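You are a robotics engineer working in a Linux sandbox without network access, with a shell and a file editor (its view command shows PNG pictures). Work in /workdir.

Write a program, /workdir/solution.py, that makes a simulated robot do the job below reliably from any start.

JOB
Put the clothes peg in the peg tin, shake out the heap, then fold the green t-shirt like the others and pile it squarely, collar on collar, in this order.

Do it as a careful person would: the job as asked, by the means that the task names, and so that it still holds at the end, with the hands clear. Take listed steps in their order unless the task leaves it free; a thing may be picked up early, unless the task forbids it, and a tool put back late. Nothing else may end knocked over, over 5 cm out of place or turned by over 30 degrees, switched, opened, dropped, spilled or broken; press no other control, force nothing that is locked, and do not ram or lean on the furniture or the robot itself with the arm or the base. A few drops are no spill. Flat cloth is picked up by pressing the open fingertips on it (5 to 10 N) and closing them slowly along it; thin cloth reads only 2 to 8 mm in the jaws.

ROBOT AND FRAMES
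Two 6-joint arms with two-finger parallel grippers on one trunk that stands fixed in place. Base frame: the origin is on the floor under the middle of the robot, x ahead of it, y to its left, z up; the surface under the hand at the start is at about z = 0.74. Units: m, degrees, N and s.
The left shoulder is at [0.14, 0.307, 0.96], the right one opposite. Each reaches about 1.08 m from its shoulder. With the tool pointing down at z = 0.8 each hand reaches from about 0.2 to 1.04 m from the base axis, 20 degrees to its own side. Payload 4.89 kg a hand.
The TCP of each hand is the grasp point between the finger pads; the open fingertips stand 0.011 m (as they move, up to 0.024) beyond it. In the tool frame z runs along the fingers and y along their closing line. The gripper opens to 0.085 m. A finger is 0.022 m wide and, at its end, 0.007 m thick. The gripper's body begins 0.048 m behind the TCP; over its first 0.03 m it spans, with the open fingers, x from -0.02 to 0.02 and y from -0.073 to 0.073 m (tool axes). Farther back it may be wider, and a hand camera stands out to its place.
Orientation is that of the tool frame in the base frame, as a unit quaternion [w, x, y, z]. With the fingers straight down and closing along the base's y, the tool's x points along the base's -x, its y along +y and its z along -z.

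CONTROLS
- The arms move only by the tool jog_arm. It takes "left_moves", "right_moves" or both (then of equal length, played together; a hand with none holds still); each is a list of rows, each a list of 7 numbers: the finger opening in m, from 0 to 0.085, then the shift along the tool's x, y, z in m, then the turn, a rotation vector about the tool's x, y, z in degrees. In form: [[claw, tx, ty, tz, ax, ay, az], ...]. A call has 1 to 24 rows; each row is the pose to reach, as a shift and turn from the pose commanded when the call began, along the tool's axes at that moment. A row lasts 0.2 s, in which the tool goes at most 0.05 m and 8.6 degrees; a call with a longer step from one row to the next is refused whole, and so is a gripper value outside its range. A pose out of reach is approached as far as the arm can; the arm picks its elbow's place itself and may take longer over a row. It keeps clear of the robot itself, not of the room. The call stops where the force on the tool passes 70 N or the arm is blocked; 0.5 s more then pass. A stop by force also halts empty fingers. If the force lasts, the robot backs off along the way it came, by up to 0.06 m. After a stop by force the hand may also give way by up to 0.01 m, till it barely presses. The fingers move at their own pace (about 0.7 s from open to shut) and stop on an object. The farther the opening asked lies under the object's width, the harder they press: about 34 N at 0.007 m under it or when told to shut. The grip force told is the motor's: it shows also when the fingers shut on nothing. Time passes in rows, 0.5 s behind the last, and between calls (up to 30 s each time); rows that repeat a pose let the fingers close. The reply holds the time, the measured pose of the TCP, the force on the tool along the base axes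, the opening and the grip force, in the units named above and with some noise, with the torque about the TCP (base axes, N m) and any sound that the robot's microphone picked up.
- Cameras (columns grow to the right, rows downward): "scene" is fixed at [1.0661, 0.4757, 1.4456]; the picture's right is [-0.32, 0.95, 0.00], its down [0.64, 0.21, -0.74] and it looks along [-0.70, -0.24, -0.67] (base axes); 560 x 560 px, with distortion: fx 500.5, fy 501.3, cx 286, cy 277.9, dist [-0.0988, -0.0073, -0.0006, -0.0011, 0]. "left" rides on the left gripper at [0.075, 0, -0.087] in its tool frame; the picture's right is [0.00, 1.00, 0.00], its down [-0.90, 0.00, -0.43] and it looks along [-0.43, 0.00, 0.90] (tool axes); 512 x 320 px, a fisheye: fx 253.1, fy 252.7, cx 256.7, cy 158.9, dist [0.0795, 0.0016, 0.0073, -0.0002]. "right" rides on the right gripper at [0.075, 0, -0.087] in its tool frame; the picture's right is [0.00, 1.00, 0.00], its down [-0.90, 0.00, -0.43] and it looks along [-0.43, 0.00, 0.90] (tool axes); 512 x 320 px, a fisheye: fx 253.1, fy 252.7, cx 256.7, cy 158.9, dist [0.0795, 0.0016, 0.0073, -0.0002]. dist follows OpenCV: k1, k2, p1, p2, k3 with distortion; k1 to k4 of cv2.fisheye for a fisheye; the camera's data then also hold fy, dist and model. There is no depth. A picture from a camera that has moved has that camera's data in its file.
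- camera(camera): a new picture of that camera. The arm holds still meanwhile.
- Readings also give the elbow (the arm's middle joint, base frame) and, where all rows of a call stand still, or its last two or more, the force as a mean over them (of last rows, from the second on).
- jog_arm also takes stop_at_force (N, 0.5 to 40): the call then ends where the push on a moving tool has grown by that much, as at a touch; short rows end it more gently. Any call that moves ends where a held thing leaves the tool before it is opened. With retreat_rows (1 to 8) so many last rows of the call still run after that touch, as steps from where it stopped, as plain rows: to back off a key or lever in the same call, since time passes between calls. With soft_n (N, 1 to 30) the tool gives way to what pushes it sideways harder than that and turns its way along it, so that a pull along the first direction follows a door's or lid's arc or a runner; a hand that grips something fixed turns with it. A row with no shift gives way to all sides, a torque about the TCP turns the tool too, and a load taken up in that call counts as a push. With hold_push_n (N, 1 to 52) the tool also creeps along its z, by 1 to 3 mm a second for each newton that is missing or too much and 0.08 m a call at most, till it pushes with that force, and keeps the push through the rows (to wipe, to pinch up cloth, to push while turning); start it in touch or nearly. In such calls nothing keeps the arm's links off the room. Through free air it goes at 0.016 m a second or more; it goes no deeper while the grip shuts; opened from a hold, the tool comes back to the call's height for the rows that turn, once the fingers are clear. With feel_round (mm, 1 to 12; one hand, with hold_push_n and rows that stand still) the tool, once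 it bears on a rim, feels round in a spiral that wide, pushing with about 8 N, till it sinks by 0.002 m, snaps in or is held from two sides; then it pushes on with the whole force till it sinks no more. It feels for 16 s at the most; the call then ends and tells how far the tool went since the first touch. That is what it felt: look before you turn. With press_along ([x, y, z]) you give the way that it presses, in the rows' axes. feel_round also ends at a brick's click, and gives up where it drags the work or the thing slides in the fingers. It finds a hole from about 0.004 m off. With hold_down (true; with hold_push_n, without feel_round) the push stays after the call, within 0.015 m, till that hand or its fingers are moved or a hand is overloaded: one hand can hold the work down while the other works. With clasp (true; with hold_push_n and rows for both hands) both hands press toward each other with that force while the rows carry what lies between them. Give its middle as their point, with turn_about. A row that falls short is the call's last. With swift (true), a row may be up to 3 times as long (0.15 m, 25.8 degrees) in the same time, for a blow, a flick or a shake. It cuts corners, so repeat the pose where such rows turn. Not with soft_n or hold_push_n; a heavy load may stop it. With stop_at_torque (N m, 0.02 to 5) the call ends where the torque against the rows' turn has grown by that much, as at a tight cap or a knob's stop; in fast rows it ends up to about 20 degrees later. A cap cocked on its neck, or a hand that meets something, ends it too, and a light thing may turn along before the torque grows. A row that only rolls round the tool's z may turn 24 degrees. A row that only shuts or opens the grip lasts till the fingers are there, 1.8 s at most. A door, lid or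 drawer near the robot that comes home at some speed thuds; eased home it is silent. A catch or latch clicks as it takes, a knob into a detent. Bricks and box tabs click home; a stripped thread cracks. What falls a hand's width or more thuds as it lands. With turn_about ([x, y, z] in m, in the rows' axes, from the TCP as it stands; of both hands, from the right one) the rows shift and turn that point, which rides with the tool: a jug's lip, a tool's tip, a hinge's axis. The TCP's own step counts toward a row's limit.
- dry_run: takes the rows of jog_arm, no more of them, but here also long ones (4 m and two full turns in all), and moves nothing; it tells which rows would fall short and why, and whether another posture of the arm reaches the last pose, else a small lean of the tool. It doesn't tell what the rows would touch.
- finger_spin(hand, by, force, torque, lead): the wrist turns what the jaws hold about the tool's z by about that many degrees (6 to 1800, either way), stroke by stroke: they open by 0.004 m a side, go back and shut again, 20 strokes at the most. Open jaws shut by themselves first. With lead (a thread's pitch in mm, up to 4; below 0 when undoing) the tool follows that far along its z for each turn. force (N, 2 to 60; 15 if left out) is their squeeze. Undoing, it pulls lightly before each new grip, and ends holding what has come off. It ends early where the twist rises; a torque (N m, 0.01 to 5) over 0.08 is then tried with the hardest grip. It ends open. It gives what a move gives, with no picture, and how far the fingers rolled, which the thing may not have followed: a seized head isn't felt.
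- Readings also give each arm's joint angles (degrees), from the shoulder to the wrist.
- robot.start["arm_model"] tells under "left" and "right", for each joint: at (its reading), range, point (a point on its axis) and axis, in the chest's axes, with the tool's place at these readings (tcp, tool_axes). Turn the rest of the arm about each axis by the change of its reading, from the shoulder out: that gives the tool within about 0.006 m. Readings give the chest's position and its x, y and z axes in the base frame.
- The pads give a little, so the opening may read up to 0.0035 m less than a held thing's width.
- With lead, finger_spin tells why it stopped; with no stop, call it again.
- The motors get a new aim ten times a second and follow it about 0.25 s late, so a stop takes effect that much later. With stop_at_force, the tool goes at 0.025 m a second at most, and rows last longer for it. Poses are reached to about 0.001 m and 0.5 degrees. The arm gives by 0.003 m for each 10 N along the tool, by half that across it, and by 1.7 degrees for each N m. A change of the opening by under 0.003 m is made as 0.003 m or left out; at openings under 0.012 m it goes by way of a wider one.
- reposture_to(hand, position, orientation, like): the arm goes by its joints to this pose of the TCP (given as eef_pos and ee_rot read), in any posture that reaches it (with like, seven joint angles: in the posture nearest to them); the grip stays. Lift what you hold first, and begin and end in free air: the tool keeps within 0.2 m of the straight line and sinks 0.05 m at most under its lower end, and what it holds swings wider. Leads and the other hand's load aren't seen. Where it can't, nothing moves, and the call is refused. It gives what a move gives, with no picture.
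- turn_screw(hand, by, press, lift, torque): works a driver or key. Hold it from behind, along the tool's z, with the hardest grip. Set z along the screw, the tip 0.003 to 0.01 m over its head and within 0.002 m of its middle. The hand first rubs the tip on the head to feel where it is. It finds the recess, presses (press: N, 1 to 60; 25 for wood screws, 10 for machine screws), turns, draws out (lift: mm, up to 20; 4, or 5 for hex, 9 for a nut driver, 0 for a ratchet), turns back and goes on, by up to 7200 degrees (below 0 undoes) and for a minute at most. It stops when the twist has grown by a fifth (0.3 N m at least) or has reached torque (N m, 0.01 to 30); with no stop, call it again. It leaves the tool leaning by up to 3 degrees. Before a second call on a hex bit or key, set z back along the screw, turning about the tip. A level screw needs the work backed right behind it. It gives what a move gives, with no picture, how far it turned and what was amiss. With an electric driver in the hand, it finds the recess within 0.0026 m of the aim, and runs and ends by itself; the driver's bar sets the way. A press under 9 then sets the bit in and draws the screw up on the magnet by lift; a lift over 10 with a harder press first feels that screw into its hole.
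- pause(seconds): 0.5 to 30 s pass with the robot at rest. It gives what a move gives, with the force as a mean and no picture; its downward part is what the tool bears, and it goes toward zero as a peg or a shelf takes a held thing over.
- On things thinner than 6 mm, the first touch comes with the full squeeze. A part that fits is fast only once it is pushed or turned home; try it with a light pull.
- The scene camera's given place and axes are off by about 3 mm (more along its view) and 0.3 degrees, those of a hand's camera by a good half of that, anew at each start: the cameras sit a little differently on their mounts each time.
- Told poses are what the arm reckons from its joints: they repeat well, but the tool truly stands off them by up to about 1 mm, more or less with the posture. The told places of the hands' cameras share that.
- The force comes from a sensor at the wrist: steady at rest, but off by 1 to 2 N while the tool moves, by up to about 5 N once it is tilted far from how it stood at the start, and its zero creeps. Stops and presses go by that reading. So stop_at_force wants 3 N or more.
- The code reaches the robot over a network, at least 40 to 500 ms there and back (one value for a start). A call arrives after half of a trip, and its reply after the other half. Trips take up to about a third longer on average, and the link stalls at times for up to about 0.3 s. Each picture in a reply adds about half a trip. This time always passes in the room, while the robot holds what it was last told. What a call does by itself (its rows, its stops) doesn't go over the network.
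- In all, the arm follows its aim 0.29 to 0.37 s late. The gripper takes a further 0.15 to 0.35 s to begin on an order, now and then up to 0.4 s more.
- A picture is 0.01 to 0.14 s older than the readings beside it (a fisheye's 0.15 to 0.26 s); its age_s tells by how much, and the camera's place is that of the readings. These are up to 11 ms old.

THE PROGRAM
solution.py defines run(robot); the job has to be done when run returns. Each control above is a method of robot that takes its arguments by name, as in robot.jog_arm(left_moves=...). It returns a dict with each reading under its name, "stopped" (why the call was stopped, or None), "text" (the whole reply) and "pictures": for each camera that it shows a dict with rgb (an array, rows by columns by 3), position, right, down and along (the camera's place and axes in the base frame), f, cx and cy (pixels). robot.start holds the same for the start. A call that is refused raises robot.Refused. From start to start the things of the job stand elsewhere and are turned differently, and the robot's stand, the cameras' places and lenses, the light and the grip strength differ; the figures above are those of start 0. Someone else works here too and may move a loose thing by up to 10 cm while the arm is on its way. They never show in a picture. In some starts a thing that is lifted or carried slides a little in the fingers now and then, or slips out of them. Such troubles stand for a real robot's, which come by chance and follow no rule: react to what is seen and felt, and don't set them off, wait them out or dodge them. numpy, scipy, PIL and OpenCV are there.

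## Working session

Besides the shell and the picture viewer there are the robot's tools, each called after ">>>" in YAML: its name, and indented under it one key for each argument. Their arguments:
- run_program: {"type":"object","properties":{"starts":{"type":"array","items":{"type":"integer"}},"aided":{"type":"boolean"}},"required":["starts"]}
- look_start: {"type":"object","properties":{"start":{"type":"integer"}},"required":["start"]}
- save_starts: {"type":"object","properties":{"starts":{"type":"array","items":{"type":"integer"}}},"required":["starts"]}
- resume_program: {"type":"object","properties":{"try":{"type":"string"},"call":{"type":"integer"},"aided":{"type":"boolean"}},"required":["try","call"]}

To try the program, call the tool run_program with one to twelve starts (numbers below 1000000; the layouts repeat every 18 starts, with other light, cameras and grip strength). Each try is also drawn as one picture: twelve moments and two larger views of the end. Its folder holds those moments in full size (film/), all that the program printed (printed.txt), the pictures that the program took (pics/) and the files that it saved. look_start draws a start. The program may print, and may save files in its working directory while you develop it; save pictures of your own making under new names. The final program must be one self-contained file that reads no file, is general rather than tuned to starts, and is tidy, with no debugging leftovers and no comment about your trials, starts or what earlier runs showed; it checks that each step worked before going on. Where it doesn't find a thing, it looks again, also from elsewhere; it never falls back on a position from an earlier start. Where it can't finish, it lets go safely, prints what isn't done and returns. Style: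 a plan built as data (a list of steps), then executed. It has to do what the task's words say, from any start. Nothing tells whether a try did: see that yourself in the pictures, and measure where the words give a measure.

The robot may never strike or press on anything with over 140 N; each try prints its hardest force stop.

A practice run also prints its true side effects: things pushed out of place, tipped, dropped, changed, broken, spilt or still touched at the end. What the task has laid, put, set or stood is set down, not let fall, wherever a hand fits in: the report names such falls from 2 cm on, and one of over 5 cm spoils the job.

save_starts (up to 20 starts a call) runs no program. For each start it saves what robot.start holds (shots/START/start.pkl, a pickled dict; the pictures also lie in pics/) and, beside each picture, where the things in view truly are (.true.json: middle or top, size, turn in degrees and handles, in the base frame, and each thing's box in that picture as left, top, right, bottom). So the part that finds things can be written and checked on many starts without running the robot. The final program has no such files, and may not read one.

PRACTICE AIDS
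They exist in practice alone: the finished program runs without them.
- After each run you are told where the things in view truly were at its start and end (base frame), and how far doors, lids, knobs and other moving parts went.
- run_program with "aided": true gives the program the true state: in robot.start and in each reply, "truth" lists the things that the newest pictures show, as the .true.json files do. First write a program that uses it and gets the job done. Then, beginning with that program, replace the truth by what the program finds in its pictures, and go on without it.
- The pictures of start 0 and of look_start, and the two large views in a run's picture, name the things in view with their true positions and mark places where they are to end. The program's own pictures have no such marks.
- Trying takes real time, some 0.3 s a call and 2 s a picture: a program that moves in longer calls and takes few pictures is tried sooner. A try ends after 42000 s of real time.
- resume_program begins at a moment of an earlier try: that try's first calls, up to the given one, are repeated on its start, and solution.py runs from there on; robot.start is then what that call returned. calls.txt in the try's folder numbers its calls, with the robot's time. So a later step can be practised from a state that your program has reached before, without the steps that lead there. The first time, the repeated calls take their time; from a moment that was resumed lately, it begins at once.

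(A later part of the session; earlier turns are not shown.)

View /workdir/dev/v.png

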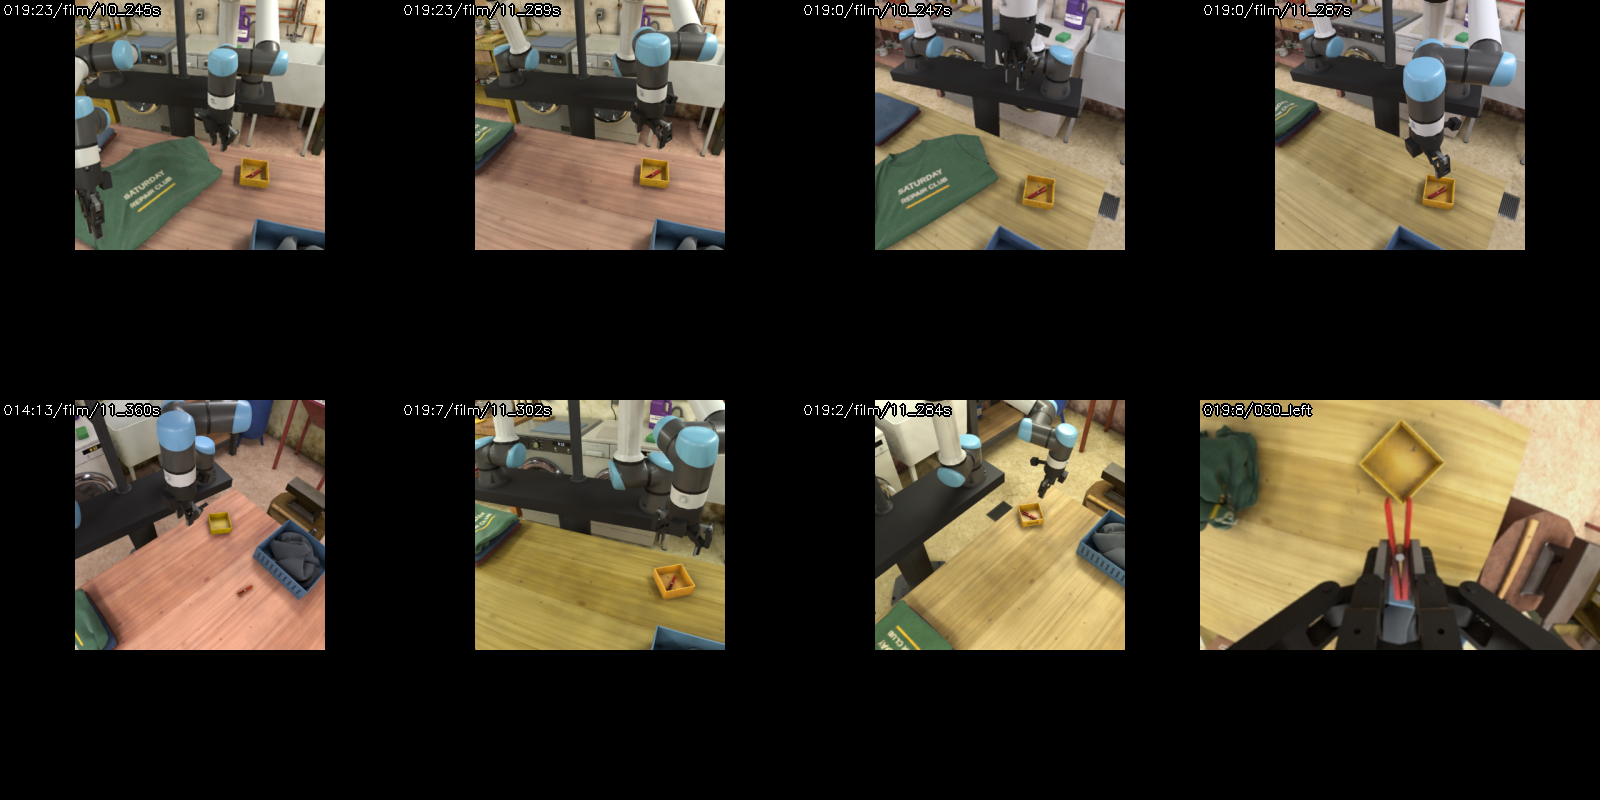

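```bash
cd /workdir && wc -l src/*.py && cat src/a_head.py && cat src/b_arms.py
```

```text
   88 src/a_head.py
  229 src/b_arms.py
  349 src/c_see.py
  700 src/e_job.py
   46 src/z_plan.py
 1412 total
"""Puts the peg in its tin, shakes out the green t-shirt, folds it and lays it on the pile.

The shirt is opened with the help of gravity: hanging from anywhere, its lowest point is a corner, and
from corner to corner the hands work their way to the hem. Each fold is made by pinching the shirt at
both ends of the crease, lifting it and laying it down again; the last one is laid straight on the pile.
Lengths are in metres and angles in degrees.
"""
import re
from collections import namedtuple
from contextlib import suppress
from itertools import chain, product

import cv2
import numpy as np
from scipy import ndimage
from scipy.optimize import least_squares
from scipy.spatial.transform import Rotation

HANDS = ("left", "right")
SIDE = {"left": 1.0, "right": -1.0}
OTHER = {"left": "right", "right": "left"}
OPEN, PEG_GRIP, SHUT = 0.085, 0.006, 0.0
UP = np.array([0.0, 0.0, 1.0])
ROUGH_TABLE_HEIGHT = 0.74
TIN_WIDTH, TIN_HEIGHT = 0.1, 0.04
SHIRT_LENGTH, SHIRT_WIDTH, SHIRT_DIAGONAL, SHIRT_AREA = 0.68, 0.47, 0.8, 0.35
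PRINT_TO_COLLAR = 0.232
INSET = 0.025
SQUARE = np.array([[1, 1], [-1, 1], [-1, -1], [1, -1]]) / 2


class Setback(Exception):
    """A step didn't bring about what it should."""


# ---------------------------------------------------------------- plane geometry

def heading(angle):
    return np.array([np.cos(np.radians(angle)), np.sin(np.radians(angle))])


def bearing(vector):
    return np.degrees(np.arctan2(vector[1], vector[0]))


def wrap(angle, period=360.0):
    return (angle + period / 2) % period - period / 2


def length(vector):
    return np.linalg.norm(vector, axis=-1)


def unit(vector):
    return vector / (length(vector)[..., None] + 1e-12)


class Frame:
    """An origin and a direction in the plane of the table."""

    def __init__(self, origin, angle):
        self.origin = np.array(origin, float)
        self.angle = float(angle)
        self.axes = np.array([heading(angle), heading(angle + 90)])

    def base(self, local):
        return self.origin + np.asarray(local, float) @ self.axes

    def local(self, base):
        return (np.asarray(base, float)[..., :2] - self.origin) @ self.axes.T


def bounding_box(points):
    """The smallest rectangle round the points: its frame, with x along the long side, and its size."""
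    middle, size, angle = cv2.minAreaRect((points * 1000).astype(np.float32))
    return Frame(np.array(middle) / 1000, angle + 90 * (size[1] > size[0])), np.sort(size)[::-1] / 1000


def extreme(points, direction):
    """The middle of the points that lie farthest in a direction."""
    reach = points @ direction
    return points[reach > reach.max() - 0.005].mean(0)


def along_lines(corners, spacing=0.01):
    corners = np.asarray(corners, float)
    return np.vstack([np.linspace(a, b, max(2, int(length(b - a) / spacing) + 1))
                      for a, b in zip(corners, corners[1:])])


# ---------------------------------------------------------------- arms

TIP = 0.024
Goal = namedtuple("Goal", "position rotation opening", defaults=(None, None, None))
Pace = namedtuple("Pace", "step turn")
GENTLE, STEADY, BRISK, FLING = Pace(0.025, 8), Pace(0.045, 8), Pace(0.09, 20), Pace(0.146, 25)


def pointing_down(yaw=0.0, pitch=0.0, roll=0.0):
    """At yaw 0 the fingers close along y; pitch swings them ahead and roll to the left."""
    return Rotation.from_euler("yxz", [-pitch, roll, yaw], degrees=True) * Rotation.from_quat([0, 1, 0, 0])


class Reach:
    """What one arm can reach, and how far its tool has to lean for that."""

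    SIDE_OFFSET, WRIST_LINK, TOOL_LENGTH = 0.134, 0.1, 0.242 + TIP
    SPAN = (0.22, 0.802)
    LEANS = np.radians(np.arange(-40.0, 100.1, 1.0))

    def __init__(self, start, hand):
        self.side = SIDE[hand]
        self.shoulder = np.add(start["chest position"], start["arm_model"][hand]["point"][0])

    def azimuth(self, points):
        """The direction of the arm's plane, in radians, with the wrist over these points."""
        offset = np.asarray(points)[..., :2] - self.shoulder[:2]
        return (np.arctan2(offset[..., 1], offset[..., 0])
                + self.side * np.arcsin(np.minimum(1, self.SIDE_OFFSET / length(offset))))

    def yaw(self, goal):
        """The tool's yaw, counted so that the wrist never passes its stop between two such yaws."""
        middle = np.degrees(self.azimuth(goal.position))
        return middle + wrap(bearing(goal.rotation.apply([0, 1, 0])) - 90 - middle)

    def across(self, points):
        angle = self.azimuth(points)
        return np.stack([-np.sin(angle), np.cos(angle), np.zeros_like(angle)], -1)

    def lean(self, points, rotations, table):
        """The rotations, leant as little as the arm needs, and how far each point stays out of reach."""
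        axis = -self.across(points)[:, None]
        wished = rotations.apply(UP).reshape(-1, 1, 3)
        cos, sin = np.cos(self.LEANS)[:, None], np.sin(self.LEANS)[:, None]
        tool = wished * cos + np.cross(axis, wished) * sin + axis * (axis * wished).sum(-1)[..., None] * (1 - cos)
        wrist = points[:, None] - self.TOOL_LENGTH * tool
        across = self.across(wrist)
        forearm_end = wrist - self.WRIST_LINK * unit(np.cross(tool, across))
        arm = forearm_end - self.shoulder
        span = length(arm - across * (arm * across).sum(-1)[..., None])
        miss = np.maximum(0, np.maximum(span - self.SPAN[1], self.SPAN[0] - span))
        miss += 5 * np.maximum(0, table + 0.19 - forearm_end[..., 2])
        best = np.argmin(miss + 0.01 * np.abs(self.LEANS), axis=1)
        leant = Rotation.from_rotvec(axis[:, 0] * self.LEANS[best, None]) * rotations
        return leant, miss[np.arange(len(best)), best]


class Arms:
    """Moves both hands through goals in the base frame. A hand's position is the tip of its shut fingers."""

    def __init__(self, robot):
        self.robot = robot
        self.table = ROUGH_TABLE_HEIGHT
        self.reach = {hand: Reach(robot.start, hand) for hand in HANDS}
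        self.read(robot.start)
        self.wished = dict(self.rotation)
        self.opening = {hand: min(OPEN, self.gap(hand)) for hand in HANDS}

    def read(self, reply):
        self.reply = reply
        self.rotation = {hand: Rotation.from_quat(np.roll(reply[hand + "_ee_rot"], -1)) for hand in HANDS}
        self.tcp = {hand: np.array(reply[hand + "_eef_pos"], float) for hand in HANDS}
        self.position = {hand: self.tcp[hand] + self.rotation[hand].apply(TIP * UP) for hand in HANDS}

    def gap(self, hand):
        return self.reply[hand + "_finger_gap"]

    def force(self, hand):
        return np.array(self.reply.get(hand + "_mean force", self.reply[hand + "_ft_force"]), float)

    def holds(self, hand):
        return self.opening[hand] == SHUT and 0.0006 < self.gap(hand) < 0.03

    def shortfall(self, hand, points):
        return self.reach[hand].lean(np.reshape(points, (-1, 3)), pointing_down(), self.table)[1]

    def must_lean(self, hand, goal):
        leant = self.reach[hand].lean(goal.position[None], goal.rotation, self.table)[0]
        return (leant * goal.rotation.inv()).magnitude()[0] > 0.01

    def upright_margin(self, hand, places):
        """How much farther out than these places the hand could still stand upright on the table."""
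        return 0.91 - length(places[..., :2] - self.reach[hand].shoulder[:2])

    def elbow_room(self, left, right):
        """How far the nearer hand stays from the arm that reaches past it."""
        return np.max([((left - right)[..., :2] * self.reach[hand].across(place)[..., :2]).sum(-1)
                       for hand, place in zip(HANDS, (left, right))], axis=0)

    def easy_yaw(self, hand, point, yaw, period=180.0, coming_turn=0.0):
        """Of the yaws that come to the same for the fingers, one that leaves the wrist room for a coming turn
        and rather has the camera away from the other hand."""
        outward = np.clip(65 - abs(coming_turn) / 2, 0, 25) * SIDE[hand]
        middle = np.degrees(self.reach[hand].azimuth(point)) - outward - coming_turn / 2
        return middle + wrap(yaw - middle, period)

    def leg_rows(self, starts, goals, pace, least):
        """Rows along one straight leg, spaced so that no hand goes or turns faster than the pace."""
        def poses(hand, parts):
            start, goal, reach = starts[hand], goals[hand], self.reach[hand]
            points = start.position + parts[:, None] * (goal.position - start.position)
            spin = np.radians(reach.yaw(goal) - reach.yaw(start)) * UP
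            tilt = ((Rotation.from_rotvec(spin) * start.rotation).inv() * goal.rotation).as_rotvec()
            spins, tilts = (Rotation.from_rotvec(parts[:, None] * turn) for turn in (spin, tilt))
            turns = reach.lean(points, spins * start.rotation * tilts, self.table)[0]
            return points - turns.apply(TIP * UP), turns

        fine = np.linspace(0, 1, 21)
        effort = np.full(len(fine) - 1, least / (len(fine) - 1))
        for hand in starts:
            points, turns = poses(hand, fine)
            effort = np.max([effort, length(np.diff(points, axis=0)) / pace.step,
                             np.degrees((turns[:-1].inv() * turns[1:]).magnitude()) / pace.turn], axis=0)
        effort = np.r_[0, np.cumsum(effort)]
        parts = np.interp(np.linspace(0, effort[-1], int(np.ceil(effort[-1] - 1e-6)) + 1)[1:], effort, fine)
        return {hand: list(zip(*poses(hand, parts), np.interp(parts, [0, 1], [starts[hand].opening,
                                                                             goals[hand].opening])))
                for hand in starts}

    def tracks(self, legs, pace):
        """The rows of each hand that the legs move, and the goals at which they end."""
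        now = {hand: Goal(self.position[hand], self.wished[hand], self.opening[hand])
               for hand in HANDS if any(hand in leg for leg in legs)}
        tracks = {hand: [] for hand in now}
        for leg in legs:
            goals = {hand: Goal(*(old if new is None else new for old, new in zip(now[hand], leg.get(hand, Goal()))))
                     for hand in now}
            for hand, rows in self.leg_rows(now, goals, leg.get("pace", pace), leg.get("rows", 1)).items():
                tracks[hand] += rows
            now = goals
        return tracks, now

    def can_move(self, *legs):
        tracks = self.tracks(legs, FLING)[0]
        reply = self.robot.dry_run(**{hand + "_moves": self.jog_rows(hand, rows[:24], True)
                                      for hand, rows in tracks.items()})
        return "fall short" not in reply["text"]

    def move(self, *legs, pace=BRISK, **options):
        """Each leg maps hands to goals; it may also give its own "pace" and its least number of "rows".
        Tells whether a force that was asked for has stopped the move."""
        tracks, goals = self.tracks(legs, pace)
        if any(leg.get("pace", pace).step > STEADY.step for leg in legs):
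            options["swift"] = True
        while any(tracks.values()):
            moves = {hand + "_moves": self.jog_rows(hand, rows[:24], "swift" in options)
                     for hand, rows in tracks.items()}
            self.read(self.robot.jog_arm(**moves, **options))
            fell_short = re.search(r"as far as the arm can: row (\d+)", self.reply["text"])
            done = max(1, int(fell_short[1])) if fell_short else 24
            self.opening.update({hand: rows[:done][-1][2] for hand, rows in tracks.items()})
            tracks = {hand: rows[done:] for hand, rows in tracks.items() if not self.reply["stopped"]}
        if "stop_at_force" in options:
            return bool(self.reply["stopped"])
        miss = max(length(goal.position - self.position[hand]) for hand, goal in goals.items())
        if self.reply["stopped"] or miss > 0.1:
            self.wished.update({hand: self.rotation[hand] for hand in goals})
            raise Setback("a move was cut short: " + (self.reply["stopped"] or "the arm can't get there"))
        self.wished.update({hand: goal.rotation for hand, goal in goals.items()})
        return False

    def jog_rows(self, hand, poses, swift):
        """Poses of the TCP as rows of jog_arm, held within its limits for one row."""
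        longest, widest = (0.149, np.radians(25.5)) if swift else (0.0495, np.radians(8.5))
        position, rotation = self.tcp[hand], self.rotation[hand]
        back = rotation.inv()
        rows = []
        for point, turn, opening in poses:
            shift, swing = point - position, (rotation.inv() * turn).as_rotvec()
            position = position + shift * min(1, longest / (length(shift) + 1e-12))
            rotation = rotation * Rotation.from_rotvec(swing * min(1, widest / (length(swing) + 1e-12)))
            rows.append([float(opening)] + back.apply(position - self.tcp[hand]).tolist()
                        + (back * rotation).as_rotvec(degrees=True).tolist())
        return rows

    def shifted(self, hands, shift, opening=None):
        return {hand: Goal(self.position[hand] + shift, None, opening) for hand in hands}

    def touch_down(self, hand, depth):
        """Lowers a hand till it touches; gives the height of what it touches."""
        if not self.move(self.shifted([hand], -depth * UP), pace=Pace(0.003, 8), stop_at_force=4):
            raise Setback("the hand found nothing to touch")
        return self.position[hand][2] + drawn_back(self.gap(hand))


def drawn_back(opening):
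    """How far the fingertips draw back toward the wrist as they open."""
    return np.interp(opening, [0.02, 0.04, 0.06, 0.075, OPEN], [0, 0.0015, 0.005, 0.009, 0.013])


class Hold:
    """Both hands with the shirt between them. They keep their grips on it wherever they carry it."""

    def __init__(self, arms, angle=None):
        line = (arms.position["left"] - arms.position["right"])[:2]
        back = Rotation.from_euler("z", 90 - bearing(line) if angle is None else -angle, degrees=True)
        self.arms, self.width, self.pitch = arms, length(line), 0.0
        self.grips = {hand: back * arms.wished[hand] for hand in HANDS}

    def at(self, frame, x, height, slack=0.0, opening=None, **timing):
        """The leg that brings the hands to both sides of a frame's x axis, at a height over the table."""
        turn = Rotation.from_euler("yz", [-self.pitch, frame.angle], degrees=True)
        return {hand: Goal(np.r_[frame.base([x, SIDE[hand] * (self.width - slack) / 2]), self.arms.table + height],
                           turn * self.grips[hand], opening) for hand in HANDS} | timing

    def release(self, frame, x, height, sweep):
        """The legs that open both hands and lift them off, brushing the pinched edge over by the sweep along x."""
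        return [self.at(frame, x, height, opening=0.035), {"rows": 3}, self.at(frame, x + sweep, height + 0.01),
                self.at(frame, x + sweep, height + 0.05), self.at(frame, x, height + 0.13, pace=STEADY)]

    def farthest(self, frame, x, height):
        """As much of the way to x as both arms can go."""
        while any(self.arms.shortfall(hand, goal.position)[0] for hand, goal in self.at(frame, x, height).items()):
            if frame.base([x, 0])[0] < 0.5:
                break
            x -= 0.01
        return x
```

```bash
cd /workdir && cat src/c_see.py
```

```text
# ---------------------------------------------------------------- pictures

OPEN_FINGERS = [np.array(outline) for outline in (
    [[0, 300], [48, 250], [105, 246], [148, 190], [175, 192], [177, 235], [160, 305], [352, 305], [335, 235],
     [338, 190], [364, 189], [410, 245], [465, 247], [511, 300], [511, 319], [0, 319]],)]
FINGERS_FIRST_ROW = 160


def grown(mask, pixels):
    disc = cv2.getStructuringElement(cv2.MORPH_ELLIPSE, (2 * pixels + 1,) * 2)
    return cv2.dilate(mask.astype(np.uint8), disc) > 0


def shrunk(mask, pixels):
    return ~grown(~mask, pixels)


def patches(mask, least=1):
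    """The connected parts of a mask, the largest first."""
    _, labels, stats, _ = cv2.connectedComponentsWithStats(mask.astype(np.uint8))
    areas = stats[1:, cv2.CC_STAT_AREA]
    return [labels == index + 1 for index in np.argsort(-areas)[:20] if areas[index] >= least]


class View:
    """A picture with its camera. Colours are told apart by the ratios green : red and blue : green."""

    def __init__(self, picture, fingers_open=True, tints=None):
        self.tints = tints
        self.rgb = np.asarray(picture["rgb"], np.float32)
        self.eye = np.array(picture["position"], float)
        self.axes = np.array([picture["right"], picture["down"], picture["along"]], float)
        self.focal = np.array([picture["f"], picture.get("fy", picture["f"])])
        self.middle = np.array([picture["cx"], picture["cy"]])
        self.dist = np.array(picture.get("dist", np.zeros(5)), float)
        self.fisheye = picture.get("model") == "fisheye"
        red, green, blue = np.moveaxis(np.log(cv2.GaussianBlur(self.rgb, (0, 0), 0.8) + 6), -1, 0)
        self.greenness, self.blueness, self.lightness = green - red, blue - green, red
        self.clear = np.ones(red.shape, np.float32)
        if self.fisheye and fingers_open:
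            cv2.fillPoly(self.clear, OPEN_FINGERS, 0)
        elif self.fisheye:
            self.clear[FINGERS_FIRST_ROW:] = 0

    def project(self, points):
        """The pixels of points in the base frame; far outside where the lens doesn't see them."""
        x, y, z = np.moveaxis(((points - self.eye) @ self.axes.T).astype(np.float32), -1, 0)
        k = self.dist.tolist()
        if self.fisheye:
            radius = np.hypot(x, y) + 1e-9
            angle = np.arctan2(radius, z)
            s = angle * angle
            scale = angle * (1 + s * (k[0] + s * (k[1] + s * (k[2] + s * k[3])))) / radius
            x, y, seen = x * scale, y * scale, angle < 1.3
        else:
            x, y = x / np.maximum(z, 1e-2), y / np.maximum(z, 1e-2)
            s = x * x + y * y
            scale = 1 + s * (k[0] + s * (k[1] + s * k[4]))
            x, y, seen = (x * scale + 2 * k[2] * x * y + k[3] * (s + 2 * x * x),
                          y * scale + k[2] * (s + 2 * y * y) + 2 * k[3] * x * y, s < 1.2)
        return np.where(seen[..., None], np.stack([x, y], -1) * self.focal + self.middle, -99).astype(np.float32)

    def shirt(self):
        """The pixels of green cloth."""
        share = (self.greenness - self.tints.table_greenness) / (self.tints.greenness - self.tints.table_greenness)
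        not_blue = self.blueness < self.tints.blueness + 0.21
        core = grown(shrunk((share > 0.6) & not_blue, 1), 1)
        return core | (grown(core, 1) & not_blue & (share > 0.4))

    def pile(self):
        """The pixels of blue things."""
        cool = self.greenness + self.blueness
        sure = shrunk((self.blueness > self.tints.blueness + 0.26)
                      & (cool > self.tints.greenness + self.tints.blueness + 0.08), 2)
        if sure.sum() < 50:
            return sure
        blueness, coolness = np.median(self.blueness[sure]), np.median(cool[sure])
        core = grown(shrunk((self.blueness > blueness - 0.15) & (cool > coolness - 0.25), 1), 1)
        return core | (grown(core, 1) & (cool > coolness - 0.5) & (self.blueness > blueness - 0.35))


class Chart:
    """Pictures laid flat on a level plane, in cells of equal size."""

    def __init__(self, views, height, middle, half_size, cell=0.0025):
        self.views, self.cell = views, cell
        self.corner = np.asarray(middle, float) - half_size
        rows, columns = (np.arange(int(2 * half / cell)) * cell for half in np.broadcast_to(half_size, 2))
        self.grid = self.corner + np.stack(np.meshgrid(rows, columns, indexing="ij"), -1)
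        points = np.dstack([self.grid, np.full(self.grid.shape[:2], height)])
        self.pixels = [view.project(points) for view in views]
        self.seen_by = self.layers(lambda view: view.clear) > 0.99
        self.seen = self.seen_by.any(0)
        distances = np.array([length(self.grid - view.eye[:2]) for view in views])
        self.nearest = np.argmin(distances + 10 * ~self.seen_by, axis=0)

    def layers(self, quantity):
        return np.array([cv2.remap(quantity(view).astype(np.float32), pixels, None, cv2.INTER_LINEAR)
                         for view, pixels in zip(self.views, self.pixels)])

    def of(self, quantity):
        """A quantity in each cell, taken from the camera that is most nearly over it."""
        return np.take_along_axis(self.layers(quantity), self.nearest[None], 0)[0] * self.seen

    def of_colours(self):
        """The logarithms of red, green and blue in each cell."""
        return np.log(np.dstack([self.of(lambda view: view.rgb[..., k]) for k in range(3)]) + 20)

    def mean_over(self, cells, offsets):
        """For each cell, the mean of the cells that lie at these offsets from it."""
        steps = np.round(offsets / self.cell).astype(int)
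        radius = np.abs(steps).max()
        kernel = np.zeros((2 * radius + 1,) * 2, np.float32)
        kernel[tuple((steps + radius).T)] = 1
        return cv2.filter2D(np.asarray(cells, np.float32), -1, kernel / kernel.sum(), borderType=cv2.BORDER_CONSTANT)

    def at(self, cells, points):
        index = np.moveaxis((np.asarray(points) - self.corner) / self.cell, -1, 0)
        return ndimage.map_coordinates(np.asarray(cells, np.float32), index, order=1, mode="nearest")

    def cells(self, distance):
        return max(1, int(round(distance / self.cell)))

    def area(self, mask):
        return mask.sum() * self.cell ** 2

    def against_surroundings(self, quantity):
        """For each picture, a quantity less its median over the neighbourhood; NaN where it isn't seen."""
        result = []
        for layer, seen in zip(self.layers(quantity), self.seen_by):
            if seen.any():
                stride = self.cells(0.015)
                coarse = ndimage.median_filter(np.where(seen, layer, np.median(layer[seen]))[::stride, ::stride], 15)
                layer = layer - cv2.resize(coarse, layer.shape[::-1])
            result.append(np.where(seen, layer, np.nan))
        return np.array(result)

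    def agreed(self, masks):
        """Where all pictures that see a place find the same, as they do only at about the plane's height."""
        near = [grown(mask, self.cells(0.012)) | ~seen for mask, seen in zip(masks, self.seen_by)]
        return np.all(near, axis=0) & np.take_along_axis(masks, self.nearest[None], 0)[0]

    def is_whole(self, mask):
        inside = np.zeros_like(mask)
        inside[1:-1, 1:-1] = self.seen[1:-1, 1:-1]
        return not (grown(mask, 2) & ~inside).any()


Tints = namedtuple("Tints", "greenness blueness table_greenness")


def find_heap(chart):
    """The greenest spot of a chart, and the colours that the shirt and the table have in its camera."""
    greenness, blueness = chart.of(lambda view: view.greenness), chart.of(lambda view: view.blueness)
    green = np.where(chart.seen, np.minimum(greenness, 0.35) - 1.5 * np.maximum(0, blueness + 0.06), -0.3)
    place = chart.grid.reshape(-1, 2)[cv2.blur(green, (chart.cells(0.13),) * 2).argmax()]
    distance = np.where(chart.seen, length(chart.grid - place), np.inf)
    heap, around = distance < 0.05, np.abs(distance - 0.18) < 0.04
    if not heap.any() or not around.any() or np.median(greenness[heap]) < np.median(greenness[around]) + 0.17:
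        return None, None
    return place, Tints(np.median(greenness[heap]), np.median(blueness[heap]), np.median(greenness[around]))


def find_peg(chart):
    """A slim red thing with nothing but table round it; its frame has x along it."""
    redness = chart.against_surroundings(lambda view: view.blueness / 3 - view.greenness)
    strength = np.nan_to_num(np.take_along_axis(redness, chart.nearest[None], 0)[0])
    red = chart.agreed(redness > 0.09)
    found = []
    for patch in patches(grown(red, chart.cells(0.009))):
        peak = np.percentile(strength[patch & red], 90)
        frame, size = bounding_box(chart.grid[patch & (strength > 0.35 * peak)])
        rim = grown(patch, chart.cells(0.008)) & ~patch
        if 0.04 < size[0] < 0.095 and size[1] < 0.03 and chart.is_whole(patch):
            found.append((peak - 2 * np.abs(strength[rim]).mean() - 4 * abs(size[0] - 0.072), frame))
    score, frame = max(found, key=lambda entry: entry[0], default=(0, None))
    return frame if score > 0.03 else None


def find_tin(chart):
    """A yellow thing with a square rim and plain table round it."""
    colours = chart.of_colours()
    slopes = np.stack([ndimage.gaussian_filter(colours, [0.003 / chart.cell] * 2 + [0], order) / chart.cell
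                       for order in ([1, 0, 0], [0, 1, 0])], -1) * shrunk(chart.seen, 3)[..., None, None]
    square = SQUARE[[0, 1, 2, 3, 0]] * TIN_WIDTH
    busy = np.tanh(length(length(slopes)) / 20)
    yellow = chart.of(lambda view: (view.blueness < -0.33) & (view.greenness < 0.06))
    best = (0.2, None)
    for angle in range(0, 90, 5):
        frame = Frame([0, 0], angle)
        strengths = np.tanh(np.linalg.norm(slopes @ frame.axes.T.astype(np.float32), axis=2) / 20)
        lengthwise = strengths[..., 1] - strengths[..., 0]
        sides = [chart.mean_over(lengthwise * (-1) ** k, frame.base(np.linspace(*square[k:k + 2], 21)[3:-3]))
                 for k in range(4)]
        score = (np.min(sides, 0) + np.mean(sides, 0) - 1.5 * chart.mean_over(busy, along_lines(frame.base(1.7 * square)))
                 - (chart.mean_over(yellow, along_lines(frame.base(0.9 * square))) < 0.5))
        if score.max() > best[0]:
            best = (score.max(), Frame(chart.grid.reshape(-1, 2)[score.argmax()], angle))
    DBG('tin score', best[0])  #dbg
    return best[1]


def lies_in_tin(chart, tin):
    """Whether something as large as the peg, and much redder than the tin, lies on its floor."""
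    floor = np.abs(tin.local(chart.grid)).max(-1) < 0.42 * TIN_WIDTH
    redness = chart.of(lambda view: view.blueness / 3 - view.greenness)
    red = floor & (redness > np.median(redness[floor]) + 0.3)
    DBG('red in tin', chart.area(red) * 1e4, np.percentile(redness[floor], [10, 50, 80, 93]))  #dbg
    return chart.area(red) > 0.0003


Pile = namedtuple("Pile", "frame length width")


def find_pile(chart):
    """The top shirt of the pile; its frame lies in its middle, with x toward the collar."""
    for patch in patches(chart.of(View.pile) > 0.5, 0.05 / chart.cell ** 2):
        points = chart.grid[patch]
        frame, size = bounding_box(points)
        if chart.area(patch) < 0.85 * size.prod() or not 1.15 < size[0] / size[1] < 1.6 or not chart.is_whole(patch):
            continue
        x, y = frame.local(points).T
        flanks = np.abs(np.abs(y) / size[1] - 0.45) < 0.02
        if np.ptp(x[flanks]) / 2 + x[flanks].min() > 0:
            frame, x, y = Frame(frame.origin, frame.angle + 180), -x, -y
        stations = np.linspace(-0.4, 0.3, 15) * size[0]
        edges = np.array([[f(y[np.abs(x - station) < 0.005]) for f in (np.min, np.max)] for station in stations])
        slope, offset = np.polyfit(stations, edges.mean(1), 1)
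        frame = Frame(frame.base([0, offset]), frame.angle + np.degrees(slope))
        x = frame.local(points)[:, 0]
        return Pile(Frame(frame.base([(x.min() + x.max()) / 2, 0]), frame.angle), np.ptp(x), np.median(np.diff(edges)))
    return None


def find_table_edge(chart, things):
    """The table's near edge: the sharpest straight change of colour between the robot and the things."""
    colours = [chart.of(lambda view: view.greenness), chart.of(lambda view: view.blueness)]
    depths, best = np.arange(-0.16, -0.008, 0.004), (-1, None)
    for angle in np.arange(-25, 25.1, 1.0):
        local = Frame([0, 0], angle).local(things)
        frame = Frame(local[:, 0].min() * heading(angle), angle)
        line = np.stack(np.meshgrid(depths, np.linspace(local[:, 1].min(), local[:, 1].max(), 40), indexing="ij"), -1)
        inner, outer = frame.base(line + [0.007, 0]), frame.base(line - [0.007, 0])
        seen = (chart.at(chart.seen, inner) > 0.99) & (chart.at(chart.seen, outer) > 0.99)
        steps = [np.clip(chart.at(colour, inner) - chart.at(colour, outer), -0.12, 0.12) * seen for colour in colours]
        score = np.hypot(*np.mean(steps, axis=2))
        if score.max() > best[0]:
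            best = (score.max(), Frame(frame.base([depths[score.argmax()], 0]), angle))
    return best[1]


class Outline:
    """The green shirt as it is seen from above."""

    def __init__(self, chart):
        self.chart = chart
        self.green = chart.of(View.shirt) > 0.5
        parts = patches(shrunk(grown(self.green, 2), 2), 0.001 / chart.cell ** 2)
        if not parts:
            raise Setback("the green t-shirt isn't in view")
        self.mask = ndimage.binary_fill_holes(parts[0])
        self.points = chart.grid[self.mask]
        self.middle = self.points.mean(0)
        self.area = chart.area(self.mask)
        inside, outside = (cv2.distanceTransform(mask.astype(np.uint8), cv2.DIST_L2, 5)
                           for mask in (self.mask, ~self.mask))
        self.depths = cv2.GaussianBlur(inside - outside, (0, 0), 1) * chart.cell

    def depth(self, points):
        """How far points lie inside the outline; negative outside."""
        return self.chart.at(self.depths, points)

    def tip(self, angle, leeway):
        """Where to pinch the corner that sticks out most sharply toward an angle, and the way that it points."""
        ends = np.array([extreme(self.points, heading(angle + turn)) for turn in np.linspace(-leeway, leeway, 11)])
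        reach = ends @ heading(angle)
        ends = ends[reach > reach.max() - 0.05]
        end = ends[np.minimum(length(ends[:, None] - ends), 0.05).sum(1).argmin()]
        outward = unit(end - self.points[length(self.points - end) < 0.06].mean(0))
        return Frame(end - INSET * outward, bearing(outward))

    def corners(self, angle, depth=0.2):
        """The left and the right corner of the end that lies toward an angle."""
        reach = self.points @ heading(angle)
        return [extreme(self.points[reach > reach.max() - depth], heading(angle + turn)) for turn in (45, -45)]

    def is_square_end(self, left, right):
        """Whether the outline runs straight between two corners and turns off squarely at both."""
        side = 0.08 * heading(bearing(left - right) + 90)
        astray = np.abs(self.depth(along_lines([left + side, left, right, right + side]))).max()
        DBG('hem?', length(left - right), astray)  #dbg
        return astray < 0.05

    def chest_print(self):
        """The light, thin strokes of the print on the shirt's front, as points; None if they don't show."""
        lightness = self.chart.of(lambda view: view.lightness)
        inner = self.depths > 0.012
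        disc = cv2.getStructuringElement(cv2.MORPH_ELLIPSE, (self.chart.cells(0.05),) * 2)
        background = np.maximum(cv2.morphologyEx(lightness, cv2.MORPH_OPEN, disc), np.median(lightness[inner]))
        strokes = inner & (lightness > background + 0.45)
        for patch in patches(grown(strokes, self.chart.cells(0.018))):
            if self.chart.area(strokes & patch) > 0.0008:
                return self.chart.grid[strokes & patch]
        return None

    def cuts(self, frame, axis, stations):
        """Where lines across one axis of a frame enter and leave the outline; NaN where they miss it."""
        local = frame.local(self.points)
        cuts = [local[np.abs(local[:, axis] - station) < 0.004, 1 - axis] for station in stations]
        return np.array([[cut.min(), cut.max()] if len(cut) else [np.nan] * 2 for cut in cuts])


Body = namedtuple("Body", "frame width reach is_square front_up")


def find_body(outline, angle):
    """The shirt's body: a straight hem, lying against an angle, between two parallel sides.
    The frame stands in the middle of the hem, with x along the body; reach is the way to the collar."""
    right, left = outline.corners(angle + 180)
    frame = Frame((left + right) / 2, bearing(left - right) - 90)
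    stations = np.linspace(0.1, 0.45, 12) * SHIRT_LENGTH
    sides = outline.cuts(frame, 0, stations)
    if np.isnan(sides).any():
        return None
    slope, offset = np.polyfit(stations, sides.mean(1), 1)
    frame = Frame(frame.base([0, offset]), frame.angle + np.degrees(np.arctan(slope)))
    sides = outline.cuts(frame, 0, stations)
    width = np.median(np.diff(sides))
    stations = np.linspace(-0.4, 0.4, 61) * width
    hem, top = outline.cuts(frame, 1, stations).T
    if np.isnan(hem).any() or width < 0.6 * SHIRT_WIDTH:
        return None
    skew, start = np.polyfit(stations, hem, 1)
    frame = Frame(frame.base([start, 0]), frame.angle)
    roughness = max(np.ptp(sides, axis=0).max(), np.ptp(hem - skew * stations))
    is_square = 0.9 < width / SHIRT_WIDTH < 1.08 and roughness < 0.04 and abs(skew) < 0.12
    reach = np.mean([top[np.abs(stations - side * 0.085) < 0.045].max() for side in SIDE.values()]) - start
    strokes = outline.chest_print()
    DBG('body', width, skew, roughness, reach)  #dbg
    if strokes is not None:
        chest, size = bounding_box(strokes)
        x, y = frame.local(chest.origin)
        DBG('print', x, y, size, reach - x, wrap(chest.angle - 90 - frame.angle, 180))  #dbg
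        is_square = is_square and abs(y) < 0.025 and 0.08 < size[1] < 0.115
        by_print = x + PRINT_TO_COLLAR
        reach = (reach + by_print) / 2 if abs(reach - by_print) < 0.025 else by_print
    return Body(frame, width, reach, is_square, strokes is not None)
```

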